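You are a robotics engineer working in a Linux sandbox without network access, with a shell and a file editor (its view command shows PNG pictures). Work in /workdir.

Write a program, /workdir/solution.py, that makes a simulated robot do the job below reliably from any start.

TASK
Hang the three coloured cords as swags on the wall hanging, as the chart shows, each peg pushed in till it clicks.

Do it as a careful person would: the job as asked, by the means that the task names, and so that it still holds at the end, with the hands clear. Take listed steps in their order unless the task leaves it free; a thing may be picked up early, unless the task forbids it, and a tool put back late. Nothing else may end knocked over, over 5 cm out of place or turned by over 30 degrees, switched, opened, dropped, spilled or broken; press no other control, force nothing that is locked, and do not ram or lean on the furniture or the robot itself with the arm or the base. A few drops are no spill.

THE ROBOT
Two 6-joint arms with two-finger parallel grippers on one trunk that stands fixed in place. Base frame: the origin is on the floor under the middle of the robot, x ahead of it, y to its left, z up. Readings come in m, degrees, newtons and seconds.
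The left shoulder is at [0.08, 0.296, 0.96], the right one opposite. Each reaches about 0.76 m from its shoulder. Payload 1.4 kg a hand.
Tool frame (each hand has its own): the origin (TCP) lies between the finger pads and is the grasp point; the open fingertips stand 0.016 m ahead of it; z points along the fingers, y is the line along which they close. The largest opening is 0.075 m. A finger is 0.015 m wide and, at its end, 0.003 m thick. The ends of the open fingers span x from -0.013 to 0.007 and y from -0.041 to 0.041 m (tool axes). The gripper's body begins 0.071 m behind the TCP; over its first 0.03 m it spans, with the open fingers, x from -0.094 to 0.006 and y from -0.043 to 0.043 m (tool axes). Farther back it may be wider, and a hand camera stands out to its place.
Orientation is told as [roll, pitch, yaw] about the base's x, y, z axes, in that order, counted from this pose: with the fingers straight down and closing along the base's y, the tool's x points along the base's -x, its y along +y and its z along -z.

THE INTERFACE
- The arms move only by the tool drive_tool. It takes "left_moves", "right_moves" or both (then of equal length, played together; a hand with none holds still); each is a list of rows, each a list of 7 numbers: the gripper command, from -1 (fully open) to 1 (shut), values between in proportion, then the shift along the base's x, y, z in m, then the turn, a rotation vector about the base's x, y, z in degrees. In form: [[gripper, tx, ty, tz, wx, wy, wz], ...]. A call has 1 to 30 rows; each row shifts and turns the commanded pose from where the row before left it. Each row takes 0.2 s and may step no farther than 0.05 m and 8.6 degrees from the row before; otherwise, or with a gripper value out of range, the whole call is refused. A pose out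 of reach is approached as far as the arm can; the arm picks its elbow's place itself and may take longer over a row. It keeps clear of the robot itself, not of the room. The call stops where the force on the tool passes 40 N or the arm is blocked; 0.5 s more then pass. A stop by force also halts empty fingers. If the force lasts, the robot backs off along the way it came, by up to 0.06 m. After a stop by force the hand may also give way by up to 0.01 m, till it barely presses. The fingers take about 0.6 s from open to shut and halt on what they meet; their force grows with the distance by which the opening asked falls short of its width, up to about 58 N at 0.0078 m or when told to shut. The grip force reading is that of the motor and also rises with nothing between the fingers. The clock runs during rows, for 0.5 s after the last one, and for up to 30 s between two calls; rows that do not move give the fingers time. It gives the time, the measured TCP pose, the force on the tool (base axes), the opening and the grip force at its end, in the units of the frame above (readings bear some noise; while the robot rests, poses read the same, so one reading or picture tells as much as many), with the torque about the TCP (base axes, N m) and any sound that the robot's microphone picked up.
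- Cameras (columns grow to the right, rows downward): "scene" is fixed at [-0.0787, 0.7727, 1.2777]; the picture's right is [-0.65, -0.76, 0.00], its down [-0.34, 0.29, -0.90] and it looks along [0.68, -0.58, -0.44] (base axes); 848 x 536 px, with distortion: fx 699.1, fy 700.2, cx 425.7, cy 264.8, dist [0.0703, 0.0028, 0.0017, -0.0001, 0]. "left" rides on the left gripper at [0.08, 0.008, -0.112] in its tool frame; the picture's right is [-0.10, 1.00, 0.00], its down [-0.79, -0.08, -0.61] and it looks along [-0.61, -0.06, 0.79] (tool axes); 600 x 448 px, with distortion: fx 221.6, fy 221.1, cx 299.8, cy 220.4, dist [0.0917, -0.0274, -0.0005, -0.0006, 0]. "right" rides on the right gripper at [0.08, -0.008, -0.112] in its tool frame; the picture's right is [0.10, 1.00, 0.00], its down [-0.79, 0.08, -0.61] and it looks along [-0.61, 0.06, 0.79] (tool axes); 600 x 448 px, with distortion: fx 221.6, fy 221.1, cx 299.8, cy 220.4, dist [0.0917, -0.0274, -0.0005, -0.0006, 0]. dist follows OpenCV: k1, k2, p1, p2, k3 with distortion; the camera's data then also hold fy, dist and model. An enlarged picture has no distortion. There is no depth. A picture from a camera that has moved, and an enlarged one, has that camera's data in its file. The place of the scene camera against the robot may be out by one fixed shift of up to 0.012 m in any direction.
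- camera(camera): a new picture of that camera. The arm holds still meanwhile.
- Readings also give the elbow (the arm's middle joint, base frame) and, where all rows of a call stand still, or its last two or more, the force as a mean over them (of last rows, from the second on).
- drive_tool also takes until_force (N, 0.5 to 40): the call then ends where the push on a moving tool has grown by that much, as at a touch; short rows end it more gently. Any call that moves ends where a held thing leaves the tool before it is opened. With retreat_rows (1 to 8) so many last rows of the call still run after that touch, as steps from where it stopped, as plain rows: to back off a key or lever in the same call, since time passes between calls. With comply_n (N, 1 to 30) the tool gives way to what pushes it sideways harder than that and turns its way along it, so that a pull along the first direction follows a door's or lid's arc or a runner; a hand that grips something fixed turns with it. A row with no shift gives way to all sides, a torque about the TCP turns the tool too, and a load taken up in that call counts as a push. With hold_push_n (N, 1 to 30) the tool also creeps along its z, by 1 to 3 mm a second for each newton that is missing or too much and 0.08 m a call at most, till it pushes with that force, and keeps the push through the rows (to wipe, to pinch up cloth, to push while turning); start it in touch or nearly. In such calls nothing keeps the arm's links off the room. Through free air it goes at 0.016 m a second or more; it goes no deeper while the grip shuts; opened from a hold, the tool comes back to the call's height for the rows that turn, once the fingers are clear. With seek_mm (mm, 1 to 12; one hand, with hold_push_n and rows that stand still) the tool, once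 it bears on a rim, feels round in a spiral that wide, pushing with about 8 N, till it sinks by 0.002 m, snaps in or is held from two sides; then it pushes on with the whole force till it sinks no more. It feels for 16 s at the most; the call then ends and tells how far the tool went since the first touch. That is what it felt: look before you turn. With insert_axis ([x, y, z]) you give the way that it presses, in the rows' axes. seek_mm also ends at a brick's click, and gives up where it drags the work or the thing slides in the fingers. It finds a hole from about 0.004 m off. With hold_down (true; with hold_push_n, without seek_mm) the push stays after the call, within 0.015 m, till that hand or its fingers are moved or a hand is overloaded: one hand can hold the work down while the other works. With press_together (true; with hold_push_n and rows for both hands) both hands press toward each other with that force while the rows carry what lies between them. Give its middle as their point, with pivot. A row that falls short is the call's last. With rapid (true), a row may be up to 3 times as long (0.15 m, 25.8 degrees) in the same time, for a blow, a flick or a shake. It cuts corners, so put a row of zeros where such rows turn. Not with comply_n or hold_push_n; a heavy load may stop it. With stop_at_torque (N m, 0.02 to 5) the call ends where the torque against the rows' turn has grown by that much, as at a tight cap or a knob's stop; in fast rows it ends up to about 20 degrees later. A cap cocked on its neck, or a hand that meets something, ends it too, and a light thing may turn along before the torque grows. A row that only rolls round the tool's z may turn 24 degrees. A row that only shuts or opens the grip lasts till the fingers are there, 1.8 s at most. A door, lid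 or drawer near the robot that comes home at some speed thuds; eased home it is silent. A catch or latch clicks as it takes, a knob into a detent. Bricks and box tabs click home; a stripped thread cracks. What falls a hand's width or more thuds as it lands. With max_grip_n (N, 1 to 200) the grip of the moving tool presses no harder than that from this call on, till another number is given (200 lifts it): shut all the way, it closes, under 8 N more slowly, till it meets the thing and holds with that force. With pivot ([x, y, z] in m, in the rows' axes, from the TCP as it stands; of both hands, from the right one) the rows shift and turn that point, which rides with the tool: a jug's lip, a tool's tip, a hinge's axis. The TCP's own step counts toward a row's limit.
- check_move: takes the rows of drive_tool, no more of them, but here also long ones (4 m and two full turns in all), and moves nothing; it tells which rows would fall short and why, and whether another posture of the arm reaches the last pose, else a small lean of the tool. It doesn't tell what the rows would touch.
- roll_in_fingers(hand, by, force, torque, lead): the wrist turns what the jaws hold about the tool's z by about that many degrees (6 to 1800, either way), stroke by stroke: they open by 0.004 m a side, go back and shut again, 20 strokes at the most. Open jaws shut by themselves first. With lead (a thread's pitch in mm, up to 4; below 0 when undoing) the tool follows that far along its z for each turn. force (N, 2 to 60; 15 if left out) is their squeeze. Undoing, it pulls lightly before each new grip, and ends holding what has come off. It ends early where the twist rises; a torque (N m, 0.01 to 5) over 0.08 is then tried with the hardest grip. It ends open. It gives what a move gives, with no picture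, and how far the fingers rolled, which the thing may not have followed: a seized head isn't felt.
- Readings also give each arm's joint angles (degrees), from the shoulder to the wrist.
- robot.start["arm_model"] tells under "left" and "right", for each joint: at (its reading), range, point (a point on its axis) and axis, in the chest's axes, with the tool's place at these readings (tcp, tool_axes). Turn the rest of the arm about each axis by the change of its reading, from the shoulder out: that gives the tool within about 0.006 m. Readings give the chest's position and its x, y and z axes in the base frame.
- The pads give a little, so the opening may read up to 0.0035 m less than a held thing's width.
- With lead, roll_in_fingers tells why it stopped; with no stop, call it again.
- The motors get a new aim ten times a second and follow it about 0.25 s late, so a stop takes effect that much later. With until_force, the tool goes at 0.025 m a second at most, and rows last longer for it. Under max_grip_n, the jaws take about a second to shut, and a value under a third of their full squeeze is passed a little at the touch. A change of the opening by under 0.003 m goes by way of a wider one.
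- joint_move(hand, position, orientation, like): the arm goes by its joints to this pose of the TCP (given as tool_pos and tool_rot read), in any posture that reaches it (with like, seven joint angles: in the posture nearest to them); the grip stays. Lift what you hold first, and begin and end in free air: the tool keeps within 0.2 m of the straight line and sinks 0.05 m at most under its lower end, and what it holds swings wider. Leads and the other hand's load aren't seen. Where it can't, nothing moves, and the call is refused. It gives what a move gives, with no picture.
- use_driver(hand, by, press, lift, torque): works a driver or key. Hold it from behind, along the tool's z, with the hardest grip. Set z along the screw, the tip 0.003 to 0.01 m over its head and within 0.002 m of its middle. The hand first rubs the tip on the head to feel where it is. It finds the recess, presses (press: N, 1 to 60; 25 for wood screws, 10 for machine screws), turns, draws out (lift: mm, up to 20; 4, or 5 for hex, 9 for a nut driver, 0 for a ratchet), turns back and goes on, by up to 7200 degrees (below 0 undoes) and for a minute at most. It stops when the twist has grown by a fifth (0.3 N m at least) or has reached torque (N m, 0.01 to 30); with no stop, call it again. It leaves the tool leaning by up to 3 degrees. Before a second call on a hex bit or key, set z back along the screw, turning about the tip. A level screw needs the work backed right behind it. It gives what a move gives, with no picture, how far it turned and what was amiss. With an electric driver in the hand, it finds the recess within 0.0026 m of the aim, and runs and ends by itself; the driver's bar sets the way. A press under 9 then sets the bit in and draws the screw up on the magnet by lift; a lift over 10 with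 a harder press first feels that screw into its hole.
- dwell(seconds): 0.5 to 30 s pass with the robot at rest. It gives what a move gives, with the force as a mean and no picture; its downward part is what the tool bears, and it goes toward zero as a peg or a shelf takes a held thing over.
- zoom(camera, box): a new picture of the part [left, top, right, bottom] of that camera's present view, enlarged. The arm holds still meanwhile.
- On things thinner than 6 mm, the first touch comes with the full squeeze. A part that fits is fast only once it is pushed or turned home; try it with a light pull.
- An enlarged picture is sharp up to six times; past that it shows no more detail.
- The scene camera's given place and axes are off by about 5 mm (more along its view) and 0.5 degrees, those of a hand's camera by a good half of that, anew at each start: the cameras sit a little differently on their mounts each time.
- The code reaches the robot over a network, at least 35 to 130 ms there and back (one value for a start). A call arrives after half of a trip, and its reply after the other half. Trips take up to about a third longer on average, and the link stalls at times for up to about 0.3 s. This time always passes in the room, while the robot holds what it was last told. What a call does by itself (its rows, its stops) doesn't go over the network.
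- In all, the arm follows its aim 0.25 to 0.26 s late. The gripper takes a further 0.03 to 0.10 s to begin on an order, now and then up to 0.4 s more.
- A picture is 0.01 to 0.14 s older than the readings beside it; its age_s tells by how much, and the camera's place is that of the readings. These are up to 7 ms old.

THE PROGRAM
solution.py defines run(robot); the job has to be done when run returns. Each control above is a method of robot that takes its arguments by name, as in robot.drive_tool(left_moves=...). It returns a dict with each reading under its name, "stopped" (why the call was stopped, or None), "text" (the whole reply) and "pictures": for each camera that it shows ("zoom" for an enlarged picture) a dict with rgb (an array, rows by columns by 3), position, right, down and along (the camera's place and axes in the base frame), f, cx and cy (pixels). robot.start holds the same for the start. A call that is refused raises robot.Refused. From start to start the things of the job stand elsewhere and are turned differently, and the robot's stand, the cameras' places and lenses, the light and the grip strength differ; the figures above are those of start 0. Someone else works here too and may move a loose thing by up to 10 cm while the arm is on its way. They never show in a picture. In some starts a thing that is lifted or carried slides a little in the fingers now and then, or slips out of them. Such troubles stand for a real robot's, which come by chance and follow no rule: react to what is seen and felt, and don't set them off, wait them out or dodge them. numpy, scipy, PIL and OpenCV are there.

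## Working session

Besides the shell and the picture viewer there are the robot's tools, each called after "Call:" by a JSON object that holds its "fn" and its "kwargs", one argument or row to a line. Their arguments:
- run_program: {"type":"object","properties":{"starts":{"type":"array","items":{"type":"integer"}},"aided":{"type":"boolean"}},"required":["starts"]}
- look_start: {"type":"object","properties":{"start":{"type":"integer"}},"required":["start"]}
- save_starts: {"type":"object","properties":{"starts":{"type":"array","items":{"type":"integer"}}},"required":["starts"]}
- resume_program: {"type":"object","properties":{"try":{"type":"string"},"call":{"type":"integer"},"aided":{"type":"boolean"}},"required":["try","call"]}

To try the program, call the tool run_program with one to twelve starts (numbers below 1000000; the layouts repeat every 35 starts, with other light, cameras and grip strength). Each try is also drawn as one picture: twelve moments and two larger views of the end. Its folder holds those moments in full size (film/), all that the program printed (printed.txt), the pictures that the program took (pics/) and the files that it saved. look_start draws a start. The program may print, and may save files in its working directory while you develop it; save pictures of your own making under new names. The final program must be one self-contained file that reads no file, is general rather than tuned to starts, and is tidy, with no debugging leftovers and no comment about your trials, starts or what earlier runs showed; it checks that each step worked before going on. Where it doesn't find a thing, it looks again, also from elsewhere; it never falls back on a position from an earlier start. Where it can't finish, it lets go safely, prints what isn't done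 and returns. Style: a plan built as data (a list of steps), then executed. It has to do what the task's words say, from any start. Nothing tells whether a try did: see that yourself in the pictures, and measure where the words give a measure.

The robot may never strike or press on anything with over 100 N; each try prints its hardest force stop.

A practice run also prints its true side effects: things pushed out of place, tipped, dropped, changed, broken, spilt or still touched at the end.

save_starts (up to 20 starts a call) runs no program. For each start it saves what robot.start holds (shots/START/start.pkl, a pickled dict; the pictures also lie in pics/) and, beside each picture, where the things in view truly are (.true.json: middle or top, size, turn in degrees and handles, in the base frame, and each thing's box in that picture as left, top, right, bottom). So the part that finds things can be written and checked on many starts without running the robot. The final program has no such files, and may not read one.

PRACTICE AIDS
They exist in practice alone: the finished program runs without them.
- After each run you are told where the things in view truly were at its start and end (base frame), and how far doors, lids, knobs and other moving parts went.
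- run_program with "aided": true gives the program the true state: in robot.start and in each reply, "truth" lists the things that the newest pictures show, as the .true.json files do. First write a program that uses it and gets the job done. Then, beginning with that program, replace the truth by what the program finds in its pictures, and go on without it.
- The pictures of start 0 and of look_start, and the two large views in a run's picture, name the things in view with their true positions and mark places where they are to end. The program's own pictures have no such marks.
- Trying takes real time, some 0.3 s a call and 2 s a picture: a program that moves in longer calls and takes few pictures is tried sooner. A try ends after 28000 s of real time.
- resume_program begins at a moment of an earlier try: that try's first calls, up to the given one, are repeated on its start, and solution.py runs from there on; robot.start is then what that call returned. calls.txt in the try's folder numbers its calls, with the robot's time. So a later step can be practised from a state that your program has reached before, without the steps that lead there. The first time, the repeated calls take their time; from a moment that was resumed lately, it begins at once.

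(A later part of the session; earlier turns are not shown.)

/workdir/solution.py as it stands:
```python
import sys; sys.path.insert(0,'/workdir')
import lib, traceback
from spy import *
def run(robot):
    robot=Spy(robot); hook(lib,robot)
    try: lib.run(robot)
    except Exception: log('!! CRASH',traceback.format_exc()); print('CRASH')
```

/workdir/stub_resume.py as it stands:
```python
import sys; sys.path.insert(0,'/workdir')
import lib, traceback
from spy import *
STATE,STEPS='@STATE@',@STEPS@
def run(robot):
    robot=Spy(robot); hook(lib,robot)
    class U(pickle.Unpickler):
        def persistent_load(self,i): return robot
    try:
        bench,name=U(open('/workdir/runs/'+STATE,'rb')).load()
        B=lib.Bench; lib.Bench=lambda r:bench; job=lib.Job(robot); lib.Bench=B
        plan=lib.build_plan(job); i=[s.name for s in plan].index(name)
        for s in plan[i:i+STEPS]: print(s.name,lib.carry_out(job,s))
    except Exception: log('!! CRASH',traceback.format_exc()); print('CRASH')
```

```bash
cd /workdir && cat src/e_stand.py src/f_fingers.py src/g_arm.py
```

```text
# ---------------------------------------------------------------- the wall hanging

# Its axes: the origin is the middle of the row of holes, x points into the bar, y to hole 1.
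HOLE_PITCH, HOLE_RADIUS = 0.044, 0.0035
HOLES = np.array([[0, (3.5 - i) * HOLE_PITCH, 0] for i in range(8)])
BAR_TOP, BAR_BOTTOM, BAR_END = 0.0314, -0.0162, 0.188
FOOT_TOP, FOOT_BOTTOM, FOOT_END, FOOT_DEPTH = -0.0907, -0.1034, 0.214, 0.06
TABLE = -0.105


def dark_dots(view):
    """The middles of the solid, round, dark spots that lie on pale wood."""
    red = view.soft[..., 0] + 4
    paper = cv2.morphologyEx(red, cv2.MORPH_CLOSE, np.ones((1, int(view.f * 0.075) | 1), np.uint8))
    dots = []
    for level in (0.55, 0.7, 0.82):
        labels, _ = ndimage.label(red < level * paper)
        for number, box in enumerate(ndimage.find_objects(labels), 1):
            spots = np.argwhere(labels[box] == number)[:, ::-1] + [box[1].start, box[0].start]
            if not 9 <= len(spots) <= (view.f * 0.06) ** 2:
                continue
            sizes, axes = np.linalg.eigh(np.cov(spots.T, bias=True) + np.eye(2) / 12)
            radii, middle = 2 * np.sqrt(sizes), spots.mean(0)
            if len(spots) < 0.9 * np.pi * radii.prod() or radii[0] < 0.38 * radii[1]:
                continue
            angles = np.linspace(0, 2 * np.pi, 20, endpoint=False)
            ring = middle + (np.column_stack([np.cos(angles), np.sin(angles)]) * (1.3 * radii + 2)) @ axes.T
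            r, g, b = np.log(sample(view.soft, ring) + 8).T
            wooden = np.median(g - b) > 0.1 and -0.1 < np.median(r - g) < np.median(g - b) + 0.1
            if wooden and np.ptp(r) < 0.45 and view.shows(ring).all() and all(length(middle - d) > 4 for d in dots):
                dots.append(middle)
    return np.reshape(dots, (-1, 2))


def fit_stand(view, prior, slack=0.018):
    """The hanging's pose near a guess and the numbers of the holes seen, or None and nothing."""
    dots = dark_dots(view)
    expected = view.project(prior.world(HOLES))
    scales = np.array([view.scale_at(p) for p in prior.world(HOLES)])
    doubt = spread(prior.R, (slack,) * 3, prior.R, (3 * DEG, 2.5 * DEG, 3 * DEG))

    def through(numbers, marks):
        def misses(z):
            return np.r_[2 * (view.project(prior.nudged(doubt @ z).world(HOLES[numbers])) - marks).ravel(), z]
        solved = least_squares(misses, np.zeros(6), max_nfev=12)
        return prior.nudged(doubt @ solved.x), solved.cost

    def paired(places, within):
        gaps = length(places[:, None] - dots)
        numbers = np.flatnonzero(gaps.min(1) < np.maximum(within * scales, 1.2))
        return numbers, dots[gaps.argmin(1)[numbers]]

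    trials = []
    for hole, dot in np.argwhere(length(expected[:, None] - dots) < slack * scales[:, None]):
        numbers, marks = paired(expected + (dots[dot] - expected[hole]) * scales[:, None] / scales[hole], 0.007)
        for within in (0.003, 0.001, 0.0006):
            if len(numbers) >= 3:
                numbers, marks = paired(view.project(through(numbers, marks)[0].world(HOLES)), within)
        if len(numbers) >= 3:
            pose, cost = through(numbers, marks)
            trials.append((3 * len(numbers) - cost, pose, numbers, marks))
    if not trials:
        return None, []
    _, pose, numbers, marks = max(trials, key=lambda trial: trial[0])

    # The holes leave the lean about their row open; the long edges of bar and foot settle it.
    ys = np.linspace(-BAR_END, BAR_END, 60)
    edges = np.array([(0, y, z) for z in (FOOT_TOP, FOOT_BOTTOM, BAR_TOP, BAR_BOTTOM) for y in ys])
    leans = np.linspace(-8, 8, 81) * DEG
    tried = [pose @ Pose((0, 0, 0), turn([0, lean, 0])) for lean in leans]
    uv = np.array([view.project(one.world(edges)) for one in tried])
    along = np.array([view.project(one.world(edges + [0, 1e-3, 0])) for one in tried]) - uv
    found = np.sum(1 / (1 + (view.gap_to_edge(uv, along) / 1.5) ** 2), axis=1)
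    return tried[int(np.argmax(ndimage.gaussian_filter1d(found, 1.5) - 0.3 * (leans / DEG) ** 2))], numbers + 1


def find_hole(view, guess):
    """The pose of the empty hole near the guess, or None. It is round, and darker than the wood on all sides."""
    angles = np.linspace(0, 2 * np.pi, 32, endpoint=False)
    around = np.column_stack([0 * angles, np.cos(angles), np.sin(angles)])
    middles = 1e-3 * np.mgrid[0:1, -17:17.1:0.35, -17:17.1:0.35].reshape(3, -1).T
    shade = view.tone[..., :2].mean(2)
    inside, outside = (sample(shade, view.project(guess.world(middles[:, None] + radius * around)))
                       for radius in (HOLE_RADIUS - 0.0008, HOLE_RADIUS + 0.001))
    darker = np.tanh((outside - inside) / 0.1).mean(1)
    hole = guess @ Pose(middles[darker.argmax()])
    doubt = spread(axes_along(hole.p - view.camera.p), (0.01, 0.001, 0.001), hole.R, (1e-5,) * 3)
    rim, tangents = HOLE_RADIUS * around, np.cross([1, 0, 0], around)
    hole = settle_on_edges(view, hole, hole, doubt, lambda _: (rim, tangents), (3, 2, 2))
    uv = view.project(hole.world(rim))
    roundness = np.mean(view.gap_to_edge(uv, view.project(hole.world(rim + 1e-4 * tangents)) - uv) < 1.5)
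    note("likeness", (round(float(darker.max()), 2), round(float(roundness), 2)))
    if darker.max() < 0.93 or roundness < 0.7:
        return None
    eye, middle = guess.local([view.camera.p, hole.p])
    return guess @ Pose(eye + (middle - eye) * eye[0] / (eye[0] - middle[0]))


def stand_likeness(view, pose, span):
    """How clearly the bar's edges and the brown foot show along that stretch of holes (0 to 1)."""
    def line(z):
        return view.project(pose.world([(0, y, z) for y in np.linspace(-span / 2, span / 2, 40)]))

    slack = max(2.0, 0.003 * view.scale_at(pose.p))
    edges = [np.mean(view.gap_to_edge(uv, np.gradient(uv, axis=0)) < slack) for uv in map(line, (BAR_TOP, BAR_BOTTOM))]
    foot = max(sample(view.brown, line(z)).mean() for z in np.linspace(-0.12, -0.08, 12))
    return min(*edges, foot)


def find_hole_row(view):
    """The pose of the best row of evenly spaced holes and how many it has, with no guess to go by."""
    dots = dark_dots(view)
    dots = dots[view.rays(dots)[:, 2] < -0.1]
    flat = view.at_height(dots, view.camera.p[2] - 1)
    rows = set()
    for row in map(list, combinations(range(len(dots)), 2)):
        stride = length(flat[row[0]] - flat[row[1]]) / length(flat[row[0]] - view.camera.p)
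        if not HOLE_PITCH / 0.8 < stride < HOLE_PITCH / 0.12:
            continue
        for _ in range(2):
            while len(row) < 8:
                step = flat[row[-1]] - flat[row[-2]]
                near = int(np.argmin(length(flat - flat[row[-1]] - step)))
                aside = abs((dots[near] - dots[row[-1]]) @ (unit(dots[row[-1]] - dots[row[0]])[::-1] * [-1, 1]))
                if length(flat[near] - flat[row[-1]] - step) > 0.15 * length(step) or aside > 1.5:
                    break
                row.append(near)
            row.reverse()
        if len(row) >= 4:
            rows.add(min(tuple(row), tuple(row[::-1])))
    best = (0, None, 0)
    for row in map(list, rows):
        span = HOLE_PITCH * (len(row) - 1)
        if np.cross(flat[row[-1]] - view.camera.p, flat[row[0]] - view.camera.p)[2] < 0:
            row.reverse()
        ends = view.camera.p + (flat[[row[0], row[-1]]] - view.camera.p) * span / length(flat[row[0]] - flat[row[-1]])
        guess = Pose.level(ends.mean(0), heading(ends[0] - ends[1]) - np.pi / 2)
        holes = np.outer(np.linspace(span / 2, -span / 2, len(row)), [0, 1, 0])
        doubt = spread(guess.R, (0.05,) * 3, guess.R, (3 * DEG, 0.1 * DEG, 10 * DEG))
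        solved = least_squares(
            lambda z: np.r_[3 * (view.project(guess.nudged(doubt @ z).world(holes)) - dots[row]).ravel(), z], np.zeros(6))
        pose = guess.nudged(doubt @ solved.x)
        likeness = stand_likeness(view, pose, span)
        if likeness > 0.35 and likeness * len(row) > best[0]:
            best = (likeness * len(row), pose, len(row))
    return best[1:]
# ---------------------------------------------------------------- the fingers in their own camera

# The outline of a finger's end in tool axes, with y counted outward from its pad.
FINGER_OUTLINE = 1e-3 * np.array([(-17.5, 0, 2.5), (-5, 0, 15.5), (6.5, 0, 16.5), (7.5, 0.5, 16.5),
                                  (7.5, 3, 16.5), (5, 8.4, -7)])


def fit_fingers(view, tool, width):
    """Where the picture puts the tool, and the share of the fingers' outline that was found."""
    dots = [(a + (b - a) * t, unit(b - a)) for a, b in zip(FINGER_OUTLINE, FINGER_OUTLINE[1:])
            for t in np.linspace(0.1, 0.9, 3 + int(length(b - a) / 0.0015))]
    points, tangents = (np.array(column) for column in zip(*dots))
    points = points + [0, width / 2, 0]
    points, tangents = (np.concatenate([a, a * [1, -1, 1]]) for a in (points, tangents))
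    along = view.project(tool.world(points + 1e-4 * tangents)) - view.project(tool.world(points))
    sight = axes_along(tool.p - view.camera.p)

    def found(shifts, slack):
        uv = view.project(tool.world(points) + shifts[:, None])
        return np.mean(1 / (1 + (view.gap_to_edge(uv, np.broadcast_to(along, uv.shape)) / slack) ** 2), axis=1)

    shifts = 1e-3 * np.mgrid[-12:12.1:3, -11:11.1:0.7, -11:11.1:0.7].reshape(3, -1).T @ sight.T
    doubt = spread(sight, (0.005,) * 3, sight, (0.4 * DEG, 0.01 * DEG, 0.01 * DEG))
    tool = settle_on_edges(view, tool.shifted(shifts[np.argmax(found(shifts, 3))]), tool, doubt,
                           lambda _: (points, tangents), (5, 4, 3, 3))
    return tool, float(found(np.zeros((1, 3)), 2)[0])
# ---------------------------------------------------------------- arms

FINGERS_DOWN = np.diag([-1.0, 1.0, -1.0])
FULL_OPENING, OPEN, NARROW, AJAR = 0.075, 0.042, 0.034, 0.031
SHOULDER_BEAM = ((-0.15, -0.405, 0.81), (0.16, 0.405, 0.865))

# Balls (x, y, z, radius in tool axes) that cover the half-open fingers, the gripper, the wrist and the camera.
HAND_BALLS = 1e-3 * np.array(
    [(x, side * y, z, r) for side in (1, -1) for x, y, z, r in (
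        (0, 23, 8, 7), (-12, 26, -20, 13), (-14, 32, -52, 18), (-50, 28, -58, 18), (-20, 26, -85, 24), (-72, 26, -85, 24))]
    + [(-44, 0, -125, 33), (-44, 0, -175, 50), (30, 0, -135, 15), (89, 0, -123, 22)])


class Setback(Exception):
    """A step did not work out."""


def hand_axes(yaw, pitch):
    """The tool's axes with its camera behind it and its fingers leaning forward by `pitch`."""
    return turn(yaw * UP) @ turn([0, -pitch, 0]) @ FINGERS_DOWN


class Chain:
    """The kinematics of one arm."""

    def __init__(self, model, chest):
        self.moving = [i for i, axis in enumerate(model["axis"]) if length(axis) > 0.5]
        self.rest = np.radians(model["at"])[self.moving]
        self.low, self.high = np.radians(model["range"])[self.moving].T
        self.points = chest.world(model["point"])[self.moving]
        self.axes = unit(np.array(model["axis"])[self.moving] @ chest.R.T)
        self.tool = chest @ Pose(model["tcp"], squared_up(np.transpose(model["tool_axes"])))
        self.span = length(np.diff(self.points[1:4], axis=0)).sum()

    def state(self, joints):
        """The tool's pose, the Jacobian and a point on each joint."""
        R, t, points, axes = np.eye(3), np.zeros(3), [], []
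        for point, axis, angle in zip(self.points, self.axes, joints - self.rest):
            points.append(R @ point + t)
            axes.append(R @ axis)
            spin = cv2.Rodrigues(axis * angle)[0]
            R, t = R @ spin, t + R @ (point - spin @ point)
        pose = Pose(t, R) @ self.tool
        return pose, np.hstack([np.cross(axes, pose.p - points), axes]).T, np.array(points)

    def pose(self, joints):
        return self.state(joints)[0]

    def solve(self, pose, seed=None, spare=0.0):
        """Joint angles for the pose, or None. `spare` is reach that has to be left over."""
        if seed is None:
            seed = np.array([0, 35, 85, 40, 90, 0]) * DEG
            seed[0] = self.axes[0, 2] * heading(pose.world([-0.044, 0, -0.166]) - self.points[0])
        joints, room = seed, 8 * spare
        for _ in range(40):
            now, jacobian, points = self.state(joints)
            miss = now.step_to(pose)
            if np.abs(miss).max() < 2e-5:
                return joints if length(points[3] - points[1]) < self.span - spare else None
            step = np.linalg.solve(jacobian.T @ jacobian + 1e-5 * np.eye(6), jacobian.T @ miss)
            joints = np.clip(joints + step * min(1, 0.5 / np.abs(step).max()), self.low + room, self.high - room)
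        return None


class Arm:
    """One arm with its gripper and camera.

    `joints` and `aim` are read and commanded joint angles; adding `bias` gives the true ones.
    """
    STIFFNESS = np.array([80.0, 80, 80, 11, 11, 11])

    def __init__(self, robot, side):
        start = robot.start
        self.robot, self.side = robot, side
        self.outward = 1 if side == "left" else -1
        self.chain = Chain(start["arm_model"][side], Pose(start["chest position"], np.transpose(start["chest axes"])))
        self.bias = np.zeros(6)
        self.clicks = 0
        self.calibrated = False
        self.held = None
        self._read(start)
        self.aim = self.joints.copy()
        self.opening = self.width
        self.lens = View(start["pictures"][side])
        self.given_mount = self.chain.pose(self.joints).inverse() @ self.lens.camera
        self.mount = self.given_mount

    @property
    def pose(self):
        return self.chain.pose(self.joints + self.bias)

    def _read(self, reply):
        self.joints = np.radians(reply[self.side + "_joint angles"])[self.chain.moving]
        axes = Rotation.from_euler("xyz", reply[self.side + "_tool_rot"], degrees=True).as_matrix() @ FINGERS_DOWN
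        self._read_pose(Pose(reply[self.side + "_tool_pos"], axes))
        self.width = reply[self.side + "_gripper_width"]
        self.force = np.array(reply[self.side + "_force"])
        heard = " ".join(line for line in reply["text"].lower().splitlines() if line.startswith("heard"))
        self.clicks += "snap" in heard or "click" in heard

    def _read_pose(self, pose):
        finer = self.chain.solve(pose, self.joints)
        if finer is not None and np.abs(finer - self.joints).max() < 3 * DEG:
            self.joints = finer

    def joints_for(self, pose, seed=None):
        true = self.chain.solve(pose, self.joints + self.bias if seed is None else seed + self.bias)
        if true is None:
            true = self.chain.solve(pose)
        if true is None:
            raise Setback(f"the {self.side} arm cannot reach {np.round(pose.p, 2)}")
        return true - self.bias

    def strain(self, *poses, spare=0.006):
        """How near the poses bring the wrist to its limits (0 to 1), or None if one cannot be taken."""
        worst = 0.0
        for pose in poses:
            if length(pose.world([-0.044, 0, -0.166]) - self.chain.points[1]) > self.chain.span + 0.1:
                return None
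            joints = self.chain.solve(pose, spare=spare)
            if joints is None:
                return None
            foot, shoulder, elbow = self.chain.state(joints)[2][:3]
            own = np.r_[np.linspace(foot, shoulder, 3), np.linspace(shoulder, elbow, 8)]
            balls = pose.world(HAND_BALLS[:, :3])
            gaps = np.minimum(length(balls[:, None] - own).min(1) - 0.05, gap_to_box(balls, SHOULDER_BEAM) - 0.015)
            if (gaps < HAND_BALLS[:, 3]).any():
                return None
            share = np.abs(2 * joints - self.chain.high - self.chain.low) / (self.chain.high - self.chain.low)
            worst = max(worst, share[4:].max())
        return worst

    def reaches(self, *poses, spare=0.006):
        return self.strain(*poses, spare=spare) is not None

    def bearing(self, point):
        return heading(point - self.chain.points[0])

    def stance(self, bearing, height=0.1, pitch=40 * DEG):
        """A pose high above the table, close to the shoulder."""
        return Pose(Pose.level(self.chain.points[0], bearing).world([0.29, 0, height]), hand_axes(bearing, pitch))

    def drawn_in(self, pose):
        """The nearest pose of that height in easy reach, toward or away from the shoulder."""
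        inward = -turn(self.bearing(pose.p) * UP)[:, 0]
        for by in sorted(np.arange(-0.12, 0.3, 0.02), key=abs):
            if self.reaches(pose.shifted(by * inward), spare=0.012):
                return pose.shifted(by * inward)
        raise Setback(f"the {self.side} arm finds no way past {np.round(pose.p, 2)}")

    def send(self, aims, **options):
        """Plays joint aims, one a row. Returns why the robot stopped early, or None."""
        rows, last = [], self.chain.pose(self.aim)
        grip = float(np.clip(1 - 2 * self.opening / FULL_OPENING, -1, 1))
        for aim in aims:
            pose = self.chain.pose(aim)
            step = last.step_to(pose)
            parts = int(max(length(step[:3]) / 0.049, length(step[3:]) / (8.4 * DEG))) + 1
            rows += [[grip, *(step[:3] / parts).tolist(), *(step[3:] / parts / DEG).tolist()]] * parts
            last = pose
        for first in range(0, len(rows), 30):
            reply = self.robot.drive_tool(**{self.side + "_moves": rows[first:first + 30]}, **options)
            self._read(reply)
            if reply["stopped"]:
                self.aim = self.joints.copy()
                return reply["stopped"]
        self.aim = np.array(aims[-1])
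        return None

    def play(self, aims):
        stopped = self.send(aims)
        if stopped:
            raise Setback(stopped)

    def plan_glide(self, poses, speed=0.2):
        """Joint aims, one a row, along straight lines through the poses."""
        way = [self.chain.pose(self.aim + self.bias), *poses]
        steps = [a.step_to(b) for a, b in zip(way, way[1:])]
        rows = np.array([max(length(s[:3]), 0.29 * length(s[3:])) / (0.2 * speed) for s in steps]) + 1e-6
        ends = np.cumsum(rows)
        aims = [self.aim]
        for at in np.linspace(0, ends[-1], int(np.ceil(ends[-1])) + 1)[1:]:
            leg = min(int(np.searchsorted(ends, at)), len(steps) - 1)
            aims.append(self.joints_for(way[leg].nudged(steps[leg] * (1 - (ends[leg] - at) / rows[leg])), aims[-1]))
            if np.abs(aims[-1] - aims[-2]).max() > 45 * DEG:
                raise Setback(f"the {self.side} arm cannot follow that way")
        return aims[1:]

    def glide(self, *poses, speed=0.2, easing=2):
        """Goes through the poses, easing in and out over so many rows."""
        aims = self.plan_glide(poses, speed)
        aims = np.array([self.aim] * (easing - 1) + aims + aims[-1:] * easing)
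        self.play([aims[i:i + easing].mean(0) for i in range(len(aims) - easing + 1)])
        if length(self.pose.p - poses[-1].p) > 0.025:
            note("short", self.pose.p - poses[-1].p, np.degrees(self.joints) / 1000, np.degrees(self.aim) / 1000, self.force / 1000)
            self.relax()
            raise Setback(f"the {self.side} arm fell short of {np.round(poses[-1].p, 2)}")

    def relax(self):
        """Takes the aim back to where the arm is, so that it leans on nothing."""
        self.send([self.joints.copy()] * 2)
        if length(self.chain.pose(self.aim).p - self.chain.pose(self.joints).p) > 0.018:
            self.aim = self.joints.copy()

    def land(self, pose):
        """Comes down to a pose at the table, slowly at the end, where something may touch."""
        self.glide(Pose([*pose.p[:2], max(self.pose.p[2], pose.p[2] + 0.012)], pose.R), pose.shifted(0.012 * UP), speed=0.1)
        self.glide(pose, speed=0.015)

    def nudge(self, shift):
        aim = self.joints_for(self.chain.pose(self.aim + self.bias).shifted(shift))
        self.play([(self.aim + aim) / 2, aim, aim])

    def settle(self, pose, rounds=2):
        """Works against the joints' friction till the tool is in place."""
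        for _ in range(rounds):
            if length(pose.p - self.pose.p) > 0.0015:
                self.nudge(0.6 * np.clip(pose.p - self.pose.p, -0.006, 0.006))

    def press(self, pose, point, force, wiggle=0.0):
        """Aims the soft joints so that a point of the tool, held at that pose, pushes with just that force.

        A wiggle is a torque that circles round the push, which frees a pin that binds.
        """
        goal = self.joints_for(pose)
        yielding = self.chain.state(goal + self.bias)[1] / self.STIFFNESS
        aim = goal + np.r_[force, np.cross(pose.R @ point, force)] @ yielding
        _, left, up = wiggle * axes_along(force).T @ yielding[3:]
        circle = [aim + left, aim + up, aim - left, aim - up, aim + left] if wiggle else []
        return self.send([*np.linspace(self.aim, aim, 4)[1:], *circle, aim])

    def set_opening(self, opening):
        self.opening = opening
        self.send([self.aim])

    def look(self, at, zoom):
        """An enlarged picture of the hand's camera, as near as may be around that place."""
        self.lens.camera = self.pose @ self.mount
        half = self.lens.size / 2 / zoom
        middle = np.clip(self.lens.project(at), half, self.lens.size - half)
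        box = np.rint(np.r_[middle - half, middle + half]).astype(int).tolist()
        view = View(self.robot.zoom(camera=self.side, box=box)["pictures"]["zoom"])
        self._read_pose(Pose(view.camera.p, view.camera.R) @ self.given_mount.inverse())
        view.camera = self.pose @ self.mount
        return view
```

```bash
cd /workdir && cat src/h_bench.py; cat spy.py brief.sh res.sh
```

```text
# ---------------------------------------------------------------- what is known of the workplace

# A peg that lies on the table, how far its pin points down, poses along its cord in the peg's own axes,
# and whether the cord leads off to its left (1) or to its right (-1).
Sighting = namedtuple("Sighting", "peg dip trail bend")


class Bench:
    """Finds the hanging and the pegs, and moves the hands among them."""
    SAFE_HEIGHT = 0.125
    # Places to look for a cord, in the hanging's axes, and how steeply to look down at each.
    LOOKOUTS = ((-0.02, 0.31, 54), (0.05, -0.31, 52), (-0.08, 0.0, 58), (0.12, 0.26, 70), (-0.1, 0.33, 64),
                (-0.08, -0.3, 64), (0.18, -0.28, 66), (0.14, 0.0, 72), (0.03, -0.5, 56), (0.24, -0.33, 45))

    def __init__(self, robot):
        self.robot = robot
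        self.arms = {side: Arm(robot, side) for side in ("left", "right")}
        self.stand = None
        self.stand_views = []
        self.seated = {}
        self.hints = {}

    def hole(self, number):
        return self.stand @ Pose(HOLES[number - 1])

    def on_table(self, x, y):
        return self.stand.world([x, y, TABLE + PEG.RADIUS])

    # ---- moving

    def clearance(self, *poses, swags=False):
        """The least gap between the hand at those poses and the hanging with its pegs."""
        boxes = [((0, -BAR_END, TABLE), (0.046, BAR_END, BAR_TOP)), ((0, -FOOT_END, TABLE), (FOOT_DEPTH, FOOT_END, FOOT_TOP))]
        for y in (HOLES[number - 1, 1] for number in self.seated):
            boxes.append(((-0.11, y - 0.06, TABLE), (0, y + 0.06, 0.01)) if swags
                         else ((-0.045, y - 0.011, -0.011), (0, y + 0.011, 0.011)))
        balls = np.array([self.stand.local(pose.world(HAND_BALLS[:, :3])) for pose in poses])
        return min((gap_to_box(balls, box) - HAND_BALLS[:, 3]).min() for box in boxes)

    def gap_to_swags(self, *poses):
        """The least gap between the hand at those poses and the cords that hang; below 0 it bends them."""
        balls = np.array([self.stand.local(pose.world(HAND_BALLS[:, :3])) for pose in poses])
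        angles, gaps = np.linspace(0, np.pi, 24), [np.inf]
        for a, b in combinations(self.seated, 2):
            if self.seated[a] == self.seated[b]:
                middle, half = (HOLES[a - 1, 1] + HOLES[b - 1, 1]) / 2, abs(a - b) * HOLE_PITCH / 2
                swag = np.column_stack([-0.032 - (0.042 + half / 2) * np.sin(angles), middle + half * np.cos(angles),
                                        -0.025 * np.sin(angles)])
                gaps.append((length(balls[:, :, None] - swag).min(2) - HAND_BALLS[:, 3]).min())
        return min(gaps)

    def raised(self, arm, pose, height):
        return arm.drawn_in(pose.shifted(max(0, self.stand.p[2] + height - pose.p[2]) * UP))

    def travel(self, arm, pose):
        """Takes an empty hand to the pose, over the top of the hanging unless the way is free."""
        for other in self.arms.values():
            if other is not arm:
                self.park(other)
        self._fly(arm, pose)

    def _fly(self, arm, pose):
        now = arm.pose
        line = [now.nudged(now.step_to(pose) * share) for share in np.linspace(0.1, 1, 12)]
        if self.stand is None or self.clearance(*line, swags=True) > 0.02:
            way = [pose]
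        else:
            way = [self.raised(arm, now, self.SAFE_HEIGHT), self.raised(arm, pose, self.SAFE_HEIGHT), pose]
        try:
            arm.plan_glide(way)
        except Setback:
            middle = arm.stance(arm.bearing((now.p + pose.p) / 2), pitch=20 * DEG)
            way = [middle, pose] if self.stand is None else [
                self.raised(arm, now, self.SAFE_HEIGHT), middle, self.raised(arm, pose, self.SAFE_HEIGHT), pose]
        arm.glide(*way)

    def park(self, arm):
        pose = arm.stance(arm.outward * 40 * DEG, 0.13, 20 * DEG)
        if length(arm.pose.p - pose.p) > 0.05:
            self._fly(arm, pose)

    def vantage(self, arm, at, distance, slope, yaws):
        """A pose from which the hand's camera has a free view of that place, or None."""
        for yaw in yaws:
            for farther in (1, 1.2, 0.85):
                for above_fingers in (26, 16):
                    axes = hand_axes(yaw, (52 + above_fingers) * DEG - slope)
                    eye = at + farther * distance * (turn(yaw * UP) @ [-np.cos(slope), 0, np.sin(slope)])
                    pose = Pose(eye - axes @ arm.mount.p, axes)
                    if arm.reaches(pose, spare=0.015) and (self.stand is None or self.clearance(pose, swags=True) > 0.025):
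                        return pose
        return None

    # ---- the hanging

    def face_stand(self, arm, stand, aside=0.0, slope=36 * DEG):
        """Looks at the row of holes from the front, or as near to it as the arm gets."""
        yaw = stand.yaw + aside
        toward = np.clip(wrapped(arm.bearing(stand.p) - yaw), -40 * DEG, 40 * DEG)
        pose = (self.vantage(arm, stand.p, 0.29, slope, (yaw, yaw + toward / 2, yaw + toward))
                or self.vantage(arm, stand.p, 0.29, 55 * DEG, (yaw, yaw + toward / 2, yaw + toward)))
        if pose is None:
            return None
        arm.opening = OPEN
        self.travel(arm, pose)
        return arm.look(stand.p - 0.02 * UP, 1.35)

    def find_stand(self):
        for outward, arm, pitch in product((-15, 30, -50, 5, 65, -30), self.arms.values(), (38, 12)):
            self.travel(arm, arm.stance(arm.outward * outward * DEG, 0.09, pitch * DEG))
            view = arm.look(arm.pose.world([0.03, 0, 0.02]), 1.4)
            for _ in range(4):
                stand, count = find_hole_row(view) if view else (None, 0)
                if count == len(HOLES):
                    self.stand = Pose.level(stand.p, stand.yaw)
                    self.note_stand(arm, view, stand)
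                    return
                view = self.face_stand(arm, stand) if count else None
        raise Setback("the wall hanging is not to be seen")

    def note_stand(self, arm, view, guess):
        """Fits the hanging in a view, then all joint biases and its place to all views so far."""
        stand, holes = fit_stand(view, guess)
        if len(holes) < 6:
            return False
        self.stand_views.append((arm, arm.joints.copy(), view.camera.inverse() @ stand))
        arms, before = list(self.arms.values()), self.stand
        usual = np.array([1, 1, 1, 2, 2, 2]) * DEG

        def unpack(z):
            return dict(zip(arms, z[:12].reshape(2, 6) * usual)), Pose.level(before.p + 0.01 * z[12:15], before.yaw + DEG * z[15])

        def misses(z):
            biases, level = unpack(z)
            gaps = [level.step_to(one.chain.pose(joints + biases[one]) @ one.mount @ seen)
                    for one, joints, seen in self.stand_views]
            return np.r_[(np.array(gaps) / np.repeat([0.0025, 0.5 * DEG], 3)).ravel(), z[:12]]

        biases, self.stand = unpack(least_squares(misses, np.zeros(16), loss="soft_l1", f_scale=2, max_nfev=15).x)
        for one in arms:
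            one.bias = biases[one]
        return True

    def calibrate(self, side):
        """Learns where the camera sits on that hand, and how far the arm's readings are off."""
        arm, good, fingers_found = self.arms[side], 0, 0.0
        for aside, slope in ((0, 36), (22, 48), (-22, 28), (-10, 52), (12, 30), (0, 44)):
            view = self.face_stand(arm, self.stand, aside * DEG, slope * DEG)
            if view is not None:
                row, count = find_hole_row(view)
                if count == len(HOLES) or good:
                    good += self.note_stand(arm, view, row if count == len(HOLES) else self.stand)
            if good == 3:
                break
        if not good:
            return
        for y in sorted((0.1, -0.1, 0.28, -0.28), key=lambda y: length(self.on_table(0, y) - arm.pose.p)):
            place = self.stand.world([-0.13, y, 0.0])
            pose = Pose(place, hand_axes(arm.bearing(place), 5 * DEG))
            pose = pose if arm.reaches(pose, spare=0.015) else arm.drawn_in(pose.shifted(0.1 * UP))
            self.travel(arm, pose)
            view = arm.look(arm.pose.p, 4)
            tool, found = fit_fingers(view, arm.pose, arm.width)
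            if found > max(fingers_found, 0.5):
                arm.mount, fingers_found = tool.inverse() @ view.camera, found
            if found > 0.65:
                break
        arm.calibrated = True

    # ---- the pegs

    def examine(self, view, guess, colour, slack=0.006, yaws=(0,)):
        """The pose of a peg near the guess, or None. Its cord has to be of the colour, if one is given.

        A stiff cord may hold the peg's rear up. `yaws` are turns of the guess to try as well, in degrees.
        """
        away, best = guess.p - view.camera.p, (None, PEG_QUALITY)
        for yaw, dip in product(yaws, (0, 18)):
            head = Pose.level(guess.world(PEG.HEAD), guess.yaw + yaw * DEG).turned(dip=dip * DEG)
            doubt = spread(axes_along(away), (0.03 * length(away), slack, slack), head.R, np.array([14, 5, 10]) * DEG)
            best = max(best, PEG.fit(view, head @ Pose(-PEG.HEAD), doubt), key=lambda fit: fit[1])
            if best[1] > CLEAR_QUALITY:
                break
        return best[0] if best[0] and colour in (None, self.colour_behind(view, best[0])) else None

    @staticmethod
    def colour_behind(view, peg):
        return cord_colour(view, peg.world([(PEG.REAR - x, y, 0) for x in np.arange(0.003, 0.012, 0.001)
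                                            for y in (-0.0015, 0, 0.0015)]))

    def is_loose(self, view, pose):
        """Whether what shows at that place is something else than a peg in its hole."""
        sight = unit(pose.p - view.camera.p)
        return all(length(np.cross(self.hole(n).world([-0.015, 0, 0]) - view.camera.p, sight)) > 0.016 for n in self.seated)

    def survey(self, colour, at, slope):
        """The loose pegs of a colour that a hand's camera finds around that place."""
        arms = sorted(self.arms.values(), key=lambda arm: (not arm.calibrated, length(arm.pose.p - at) / 3
                                                           + length(arm.chain.points[0] - at)))
        for arm, steeper in product(arms, (0, 12, 24, -12)):
            pose = self.vantage(arm, at, 0.37, min(slope + steeper * DEG, 82 * DEG), (arm.bearing(at),))
            if pose is not None:
                break
        else:
            return []
        arm.opening = OPEN
        self.travel(arm, pose)
        table = TableMap(arm.look(at, 1.7), at, 0.3)
        likely = [(hue, guess) for hue, guess in table.likely_pegs() if self.is_loose(table.view, guess)]
        for hue, guess in likely[:4]:
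            self.hints.setdefault(hue, guess.p)
        pegs = []
        for rank, guess in enumerate([guess for hue, guess in likely if hue == colour][:4]):
            if len(pegs) < self.loose_count(colour):
                yaws = sorted(range(-160, 161, 40), key=abs) if rank < 2 else (0,)
                peg = self.examine(arm.look(guess.p, 6), guess, colour, 0.007, yaws)
                if peg and self.is_loose(table.view, peg) and all(length(peg.p - other.p) > 0.015 for other in pegs):
                    pegs.append(peg)
        return [self.sighting(table, peg, pegs) for peg in pegs]

    @staticmethod
    def sighting(table, peg, both):
        level = Pose.level(peg.p, peg.yaw)
        mapped = Pose(table.view.at_height(table.view.project(peg.p), table.corner[2]), level.R)
        trail = [mapped.inverse() @ spot for spot in table.follow_cord(mapped)]
        aside = sum(spot.p[1] for spot in trail) + 10 * sum(level.local(one.p)[1] for one in both)
        return Sighting(level, peg.dip, trail, 1 if aside > 0 else -1)

    def loose_count(self, colour):
        return 2 - list(self.seated.values()).count(colour)

    def search(self, colour):
        """The loose pegs of a colour, looked for from one place after another."""
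        lookouts = [(self.on_table(x, y), slope * DEG) for x, y, slope in self.LOOKOUTS]
        if colour in self.hints:
            hint = self.on_table(*self.stand.local(self.hints[colour])[:2])
            lookouts = [(hint, 56 * DEG)] + sorted(lookouts, key=lambda lookout: length(lookout[0] - hint))
        for at, slope in lookouts:
            found = self.survey(colour, at, slope)
            if found:
                self.hints[colour] = np.mean([seen.peg.world([-0.03, 0.06 * seen.bend, 0]) for seen in found], axis=0)
                middle = self.on_table(*self.stand.local(self.hints[colour])[:2])
                if len(found) < self.loose_count(colour) or length(middle - at) > 0.14:
                    return max(self.survey(colour, middle, 60 * DEG), found, key=len)
                return found
        raise Setback(f"no loose {colour} peg is to be seen")
"""development only: logs"""
import numpy as np, builtins, pickle, os, time
np.set_printoptions(precision=4,suppress=True,linewidth=200)
_f=open('log.txt','a')
def log(*a): builtins.print(*a,file=_f,flush=True)
def mm(v): return np.round(np.asarray(v)*1000,1).tolist()
def dg(v): return np.round(np.degrees(v),1).tolist()
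class Spy:
    def __init__(s,r): s.r=r; s.start=r.start; s.Refused=r.Refused; s.n=0; s.truth=r.start.get('truth',[]); s.clock=0
    def __getattr__(s,k):
        def f(**a):
            s.n+=1; r=getattr(s.r,k)(**a); s.clock=r.get('clock',s.clock)
            if k in('zoom','camera'): s.truth=r.get('truth',[])
            else:
                ex=[l for l in r['text'].split('\n') if not l.startswith(('left_','right_','chest','clock','left joints','right joints','stops so far'))]
                if ex: log('   !!',s.n,k,ex)
            return r
        return f
    def pegs(s,c): return [(t['centre'],t['yaw']+90,t['tilt']) for t in s.truth if t['name']==c+' cord peg']
def hook(lib,robot):
    """wrap the library's functions so that each logs, and keep the views"""
    os.makedirs('views',exist_ok=True); t0=time.time()
    def P(p): return None if p is None else (mm(p.p),dg([p.yaw,np.arcsin(p.R[2,0])]))
    def wrap(owner,name,after):
        f=getattr(owner,name)
        def g(*a,**k):
            r=f(*a,**k)
            try: after(r,*a,**k)
            except Exception as e: log('hook error',name,repr(e))
            return r
        setattr(owner,name,g)
    calls=[]
    def keep(kind,v,*a):
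        calls.append((kind,getattr(v,'n',0),a)); pickle.dump(calls,open('views/calls.pkl','wb'))
    def look(v,arm,at,zoom):
        import cv2
        v.n=robot.n; cv2.imwrite(f'views/{v.n:03d}.png',v.rgb[:,:,::-1].astype(np.uint8))
        pickle.dump(dict(p=v.camera.p,R=v.camera.R,f=v.f,c=v.centre,truth=robot.truth,side=arm.side,zoom=zoom,at=at),open(f'views/{v.n:03d}.pkl','wb'))
    wrap(lib.Arm,'look',look)
    wrap(lib,'find_hole_row',lambda r,v:(log(v.n,'row',r[1],P(r[0])),keep('row',v,r)))
    wrap(lib,'fit_stand',lambda r,v,p,*a,**k:(log(v.n,'stand',r[0] and (mm(p.local(r[0].p)),dg(lib.turn_between(p.R,r[0].R)@p.R)),''.join(map(str,r[1]))),keep('stand',v,r,p)))
    wrap(lib,'fit_fingers',lambda r,v,t,w:(log(v.n,'fingers',mm(t.local(r[0].p)),round(r[1],2)),keep('fingers',v,r,t,w)))
    def fit(r,s,v,p,d,held=False):
        T=[t for t in robot.truth if 'peg' in t['name']]; e=''
        if T: t=min(T,key=lambda t:np.linalg.norm(t['centre']-r[0].p)); e=('truth',t['name'][0],mm(r[0].p-t['centre']),t['yaw']+90,t['tilt'])
        (log if held or r[1]>0.4 else lambda *a:0)(v.n,'held' if held else 'peg',P(r[0]),'moved',mm(p.local(r[0].p)),dg(lib.turn_between(p.R,r[0].R)@p.R),'q',round(r[1],2),lib.Bench.colour_behind(v,r[0]),*e); keep('peg',v,r,p,d,held)
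    wrap(lib.PegShape,'fit',fit)
    wrap(lib.TableMap,'likely_pegs',lambda r,t:(log(t.view.n,'likely',[((c or '-')[0],*np.rint(p.p[:2]*1000).astype(int).tolist()) for c,p in r]),keep('likely',t.view,r,t.corner,len(t.brown))))
    wrap(lib.Bench,'calibrate',lambda r,b,side:log('calibrated',side,b.arms[side].calibrated,dg(b.arms[side].bias),P(b.stand),'t',robot.clock,round(time.time()-t0)))
    lib.note=lambda *a:log('  ',robot.n,f'{robot.clock:.0f}s',*[mm(x) if isinstance(x,np.ndarray) else x for x in a])
    lib.print=lambda *a:(log('   !! PRINT',robot.n,*a),builtins.print(str(a[0])[:110]))
    co=lib.carry_out
    def dump(j,s):
        class P_(pickle.Pickler):
            def persistent_id(self,o): return 'robot' if o is robot else None
        if 'end of' in s.name or 'check' in s.name:
            with open(f'state_{robot.n}.pkl','wb') as f: P_(f).dump((j.bench,s.name))
    lib.carry_out=lambda j,s:(log('=====' if 'end of' in s.name else '--',s.name,robot.n),dump(j,s),co(j,s))[2]
    return wrap
#!/bin/bash
# brief.sh run [pattern]
sed -n '/=====/,$p' runs/$1/log.txt | grep -E "${2:-way|shift|feed|push|!!|Setback|pinch}" | grep -v "heard: snap'\]" | sed 's/, / /g; s/^ *//' | cut -c1-${3:-170}
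#!/bin/bash
sed "s#@STATE@#$1/state_$2.pkl#; s#@STEPS@#${3:-1}#" /workdir/stub_resume.py > /workdir/solution.py
```

```bash
cd /workdir && for f in src/*.py; do awk -v f=$f 'length($0)>120 && $0 !~ /^ *note\(/ {print f":"NR": "$0}' $f; done; cat lint.py
```

```text
src/d_peg.py:144:         inside, around = (cv2.filter2D(self.brown, -1, k / k.sum()) for k in (self._disc(0.0115), self._disc(0.031, 0.025)))
src/d_peg.py:170:                     gain = merit + self.cord_at(on.world([(0, y, 0) for y in (-0.002, 0, 0.002)])).mean() - 2 * bend ** 2
src/e_stand.py:141:             lambda z: np.r_[3 * (view.project(guess.nudged(doubt @ z).world(holes)) - dots[row]).ravel(), z], np.zeros(6))
src/g_arm.py:10:         (0, 23, 8, 7), (-12, 26, -20, 13), (-14, 32, -52, 18), (-50, 28, -58, 18), (-20, 26, -85, 24), (-72, 26, -85, 24))]
src/g_arm.py:207:         self.glide(Pose([*pose.p[:2], max(self.pose.p[2], pose.p[2] + 0.012)], pose.R), pose.shifted(0.012 * UP), speed=0.1)
src/h_bench.py:33:         boxes = [((0, -BAR_END, TABLE), (0.046, BAR_END, BAR_TOP)), ((0, -FOOT_END, TABLE), (FOOT_DEPTH, FOOT_END, FOOT_TOP))]
src/h_bench.py:90:                     if arm.reaches(pose, spare=0.015) and (self.stand is None or self.clearance(pose, swags=True) > 0.025):
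src/h_bench.py:131:             return dict(zip(arms, z[:12].reshape(2, 6) * usual)), Pose.level(before.p + 0.01 * z[12:15], before.yaw + DEG * z[15])
src/h_bench.py:194:         return all(length(np.cross(self.hole(n).world([-0.015, 0, 0]) - view.camera.p, sight)) > 0.016 for n in self.seated)
src/i_job.py:89:             poses = [presenting(held, self.bench.hole(number) @ lean, *at) for at in ((-0.03, 0, 0.02), (-0.014, 0, -0.02), (0.03,))]
src/i_job.py:185:             peg = bench.examine(view, peg, None, 0.003) or bench.examine(view, peg, cord.colour, 0.008, (0, 20, -20)) or peg
src/i_job.py:237:                   for x, y, yaw in product(np.arange(-0.07, 0.18, 0.04), np.arange(-0.38, 0.39, 0.04), range(-40, 41, 20))
src/i_job.py:238:                   if abs(y) > FOOT_END + 0.04 or (x < -0.05 and all(abs(y - HOLES[n - 1, 1]) > 0.07 for n in self.bench.seated))]
src/i_job.py:251:             takers = [(arm, grip) for arm, grip in takers if np.isfinite(self.hole_effort(arm, cord, number, grip, second))]
src/i_job.py:253:             holds = [(self.effort(arm, grip_on(seen.peg @ spot, grip)) + 30 * length(spot.p) + 3 * np.sin(grip.about) ** 2,
src/i_job.py:260:                 shifts += [(effort + self.effort(arm, grip_on(place @ spot, grip)) + 10 * self.distance(seen.peg, place),
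src/i_job.py:279:         way = [Pose(at, hand_axes(yaw, grip.pitch)) for at, yaw in zip(np.linspace(start.p, end.p, 9), np.linspace(*yaws, 9))]
src/i_job.py:303:         arm.glide(*(bringing(arm.held, pose) for pose in down), presenting(arm.held, self.bench.hole(number) @ lean, -0.02),
src/i_job.py:310:         arm.glide(arm.drawn_in(bringing(arm.held, lifted)), presenting(arm.held, hole @ lean, -0.03, 0, 0.02), speed=0.1)
src/i_job.py:449:             if find_hole(view, bench.hole(number)) and not bench.examine(view, bench.hole(number) @ Pose([-PEG.SHOULDER, 0, 0]), colour):
"""undefined globals, unused names, wrong argument counts"""
import dis,sys,builtins,importlib,ast,inspect,re
name=sys.argv[1] if len(sys.argv)>1 else 'lib'
m=importlib.import_module(name); src=open(m.__file__).read()
def walk(c):
    for i in dis.get_instructions(c):
        if i.opname=='LOAD_GLOBAL' and not hasattr(m,i.argval) and not hasattr(builtins,i.argval): print('undefined',i.argval,'in',c.co_name)
    for k in c.co_consts:
        if hasattr(k,'co_code'): walk(k)
walk(compile(src,'x','exec'))
tree=ast.parse(src)
def check(node,owner):
    for c in ast.walk(node):
        if not isinstance(c,ast.Call) or any(isinstance(a,ast.Starred) for a in c.args): continue
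        f=None;n=len(c.args)
        if isinstance(c.func,ast.Name): f=getattr(m,c.func.id,None); f=f if getattr(f,'__module__','')==name else None
        elif isinstance(c.func,ast.Attribute):
            o={'self':owner,'arm':m.Arm,'bench':m.Bench,'self.bench':m.Bench,'view':m.View,'PEG':m.PegShape,'job':m.Job}.get(ast.unparse(c.func.value))
            if o:
                f=getattr(o,c.func.attr,None)
                if f is None: print('no method',ast.unparse(c.func),c.lineno); continue
                n+=not isinstance(inspect.getattr_static(o,c.func.attr),staticmethod)
        if f and f is not m.Setback:
            try: inspect.signature(f).bind(*range(n),**{k.arg:0 for k in c.keywords if k.arg})
            except TypeError as e: print('args',ast.unparse(c.func),c.lineno,e)
for t in tree.body: check(t,getattr(m,t.name) if isinstance(t,ast.ClassDef) else None)
for d in ast.walk(tree):
    n=d.name if isinstance(d,(ast.FunctionDef,ast.alias)) else d.id if isinstance(d,ast.Name) and isinstance(d.ctx,ast.Store) else None
    if n and n not in('run','numpy') and not n.startswith('_') and len(re.findall(r'\b'+n+r'\b',src))<2: print('unused',n)
```

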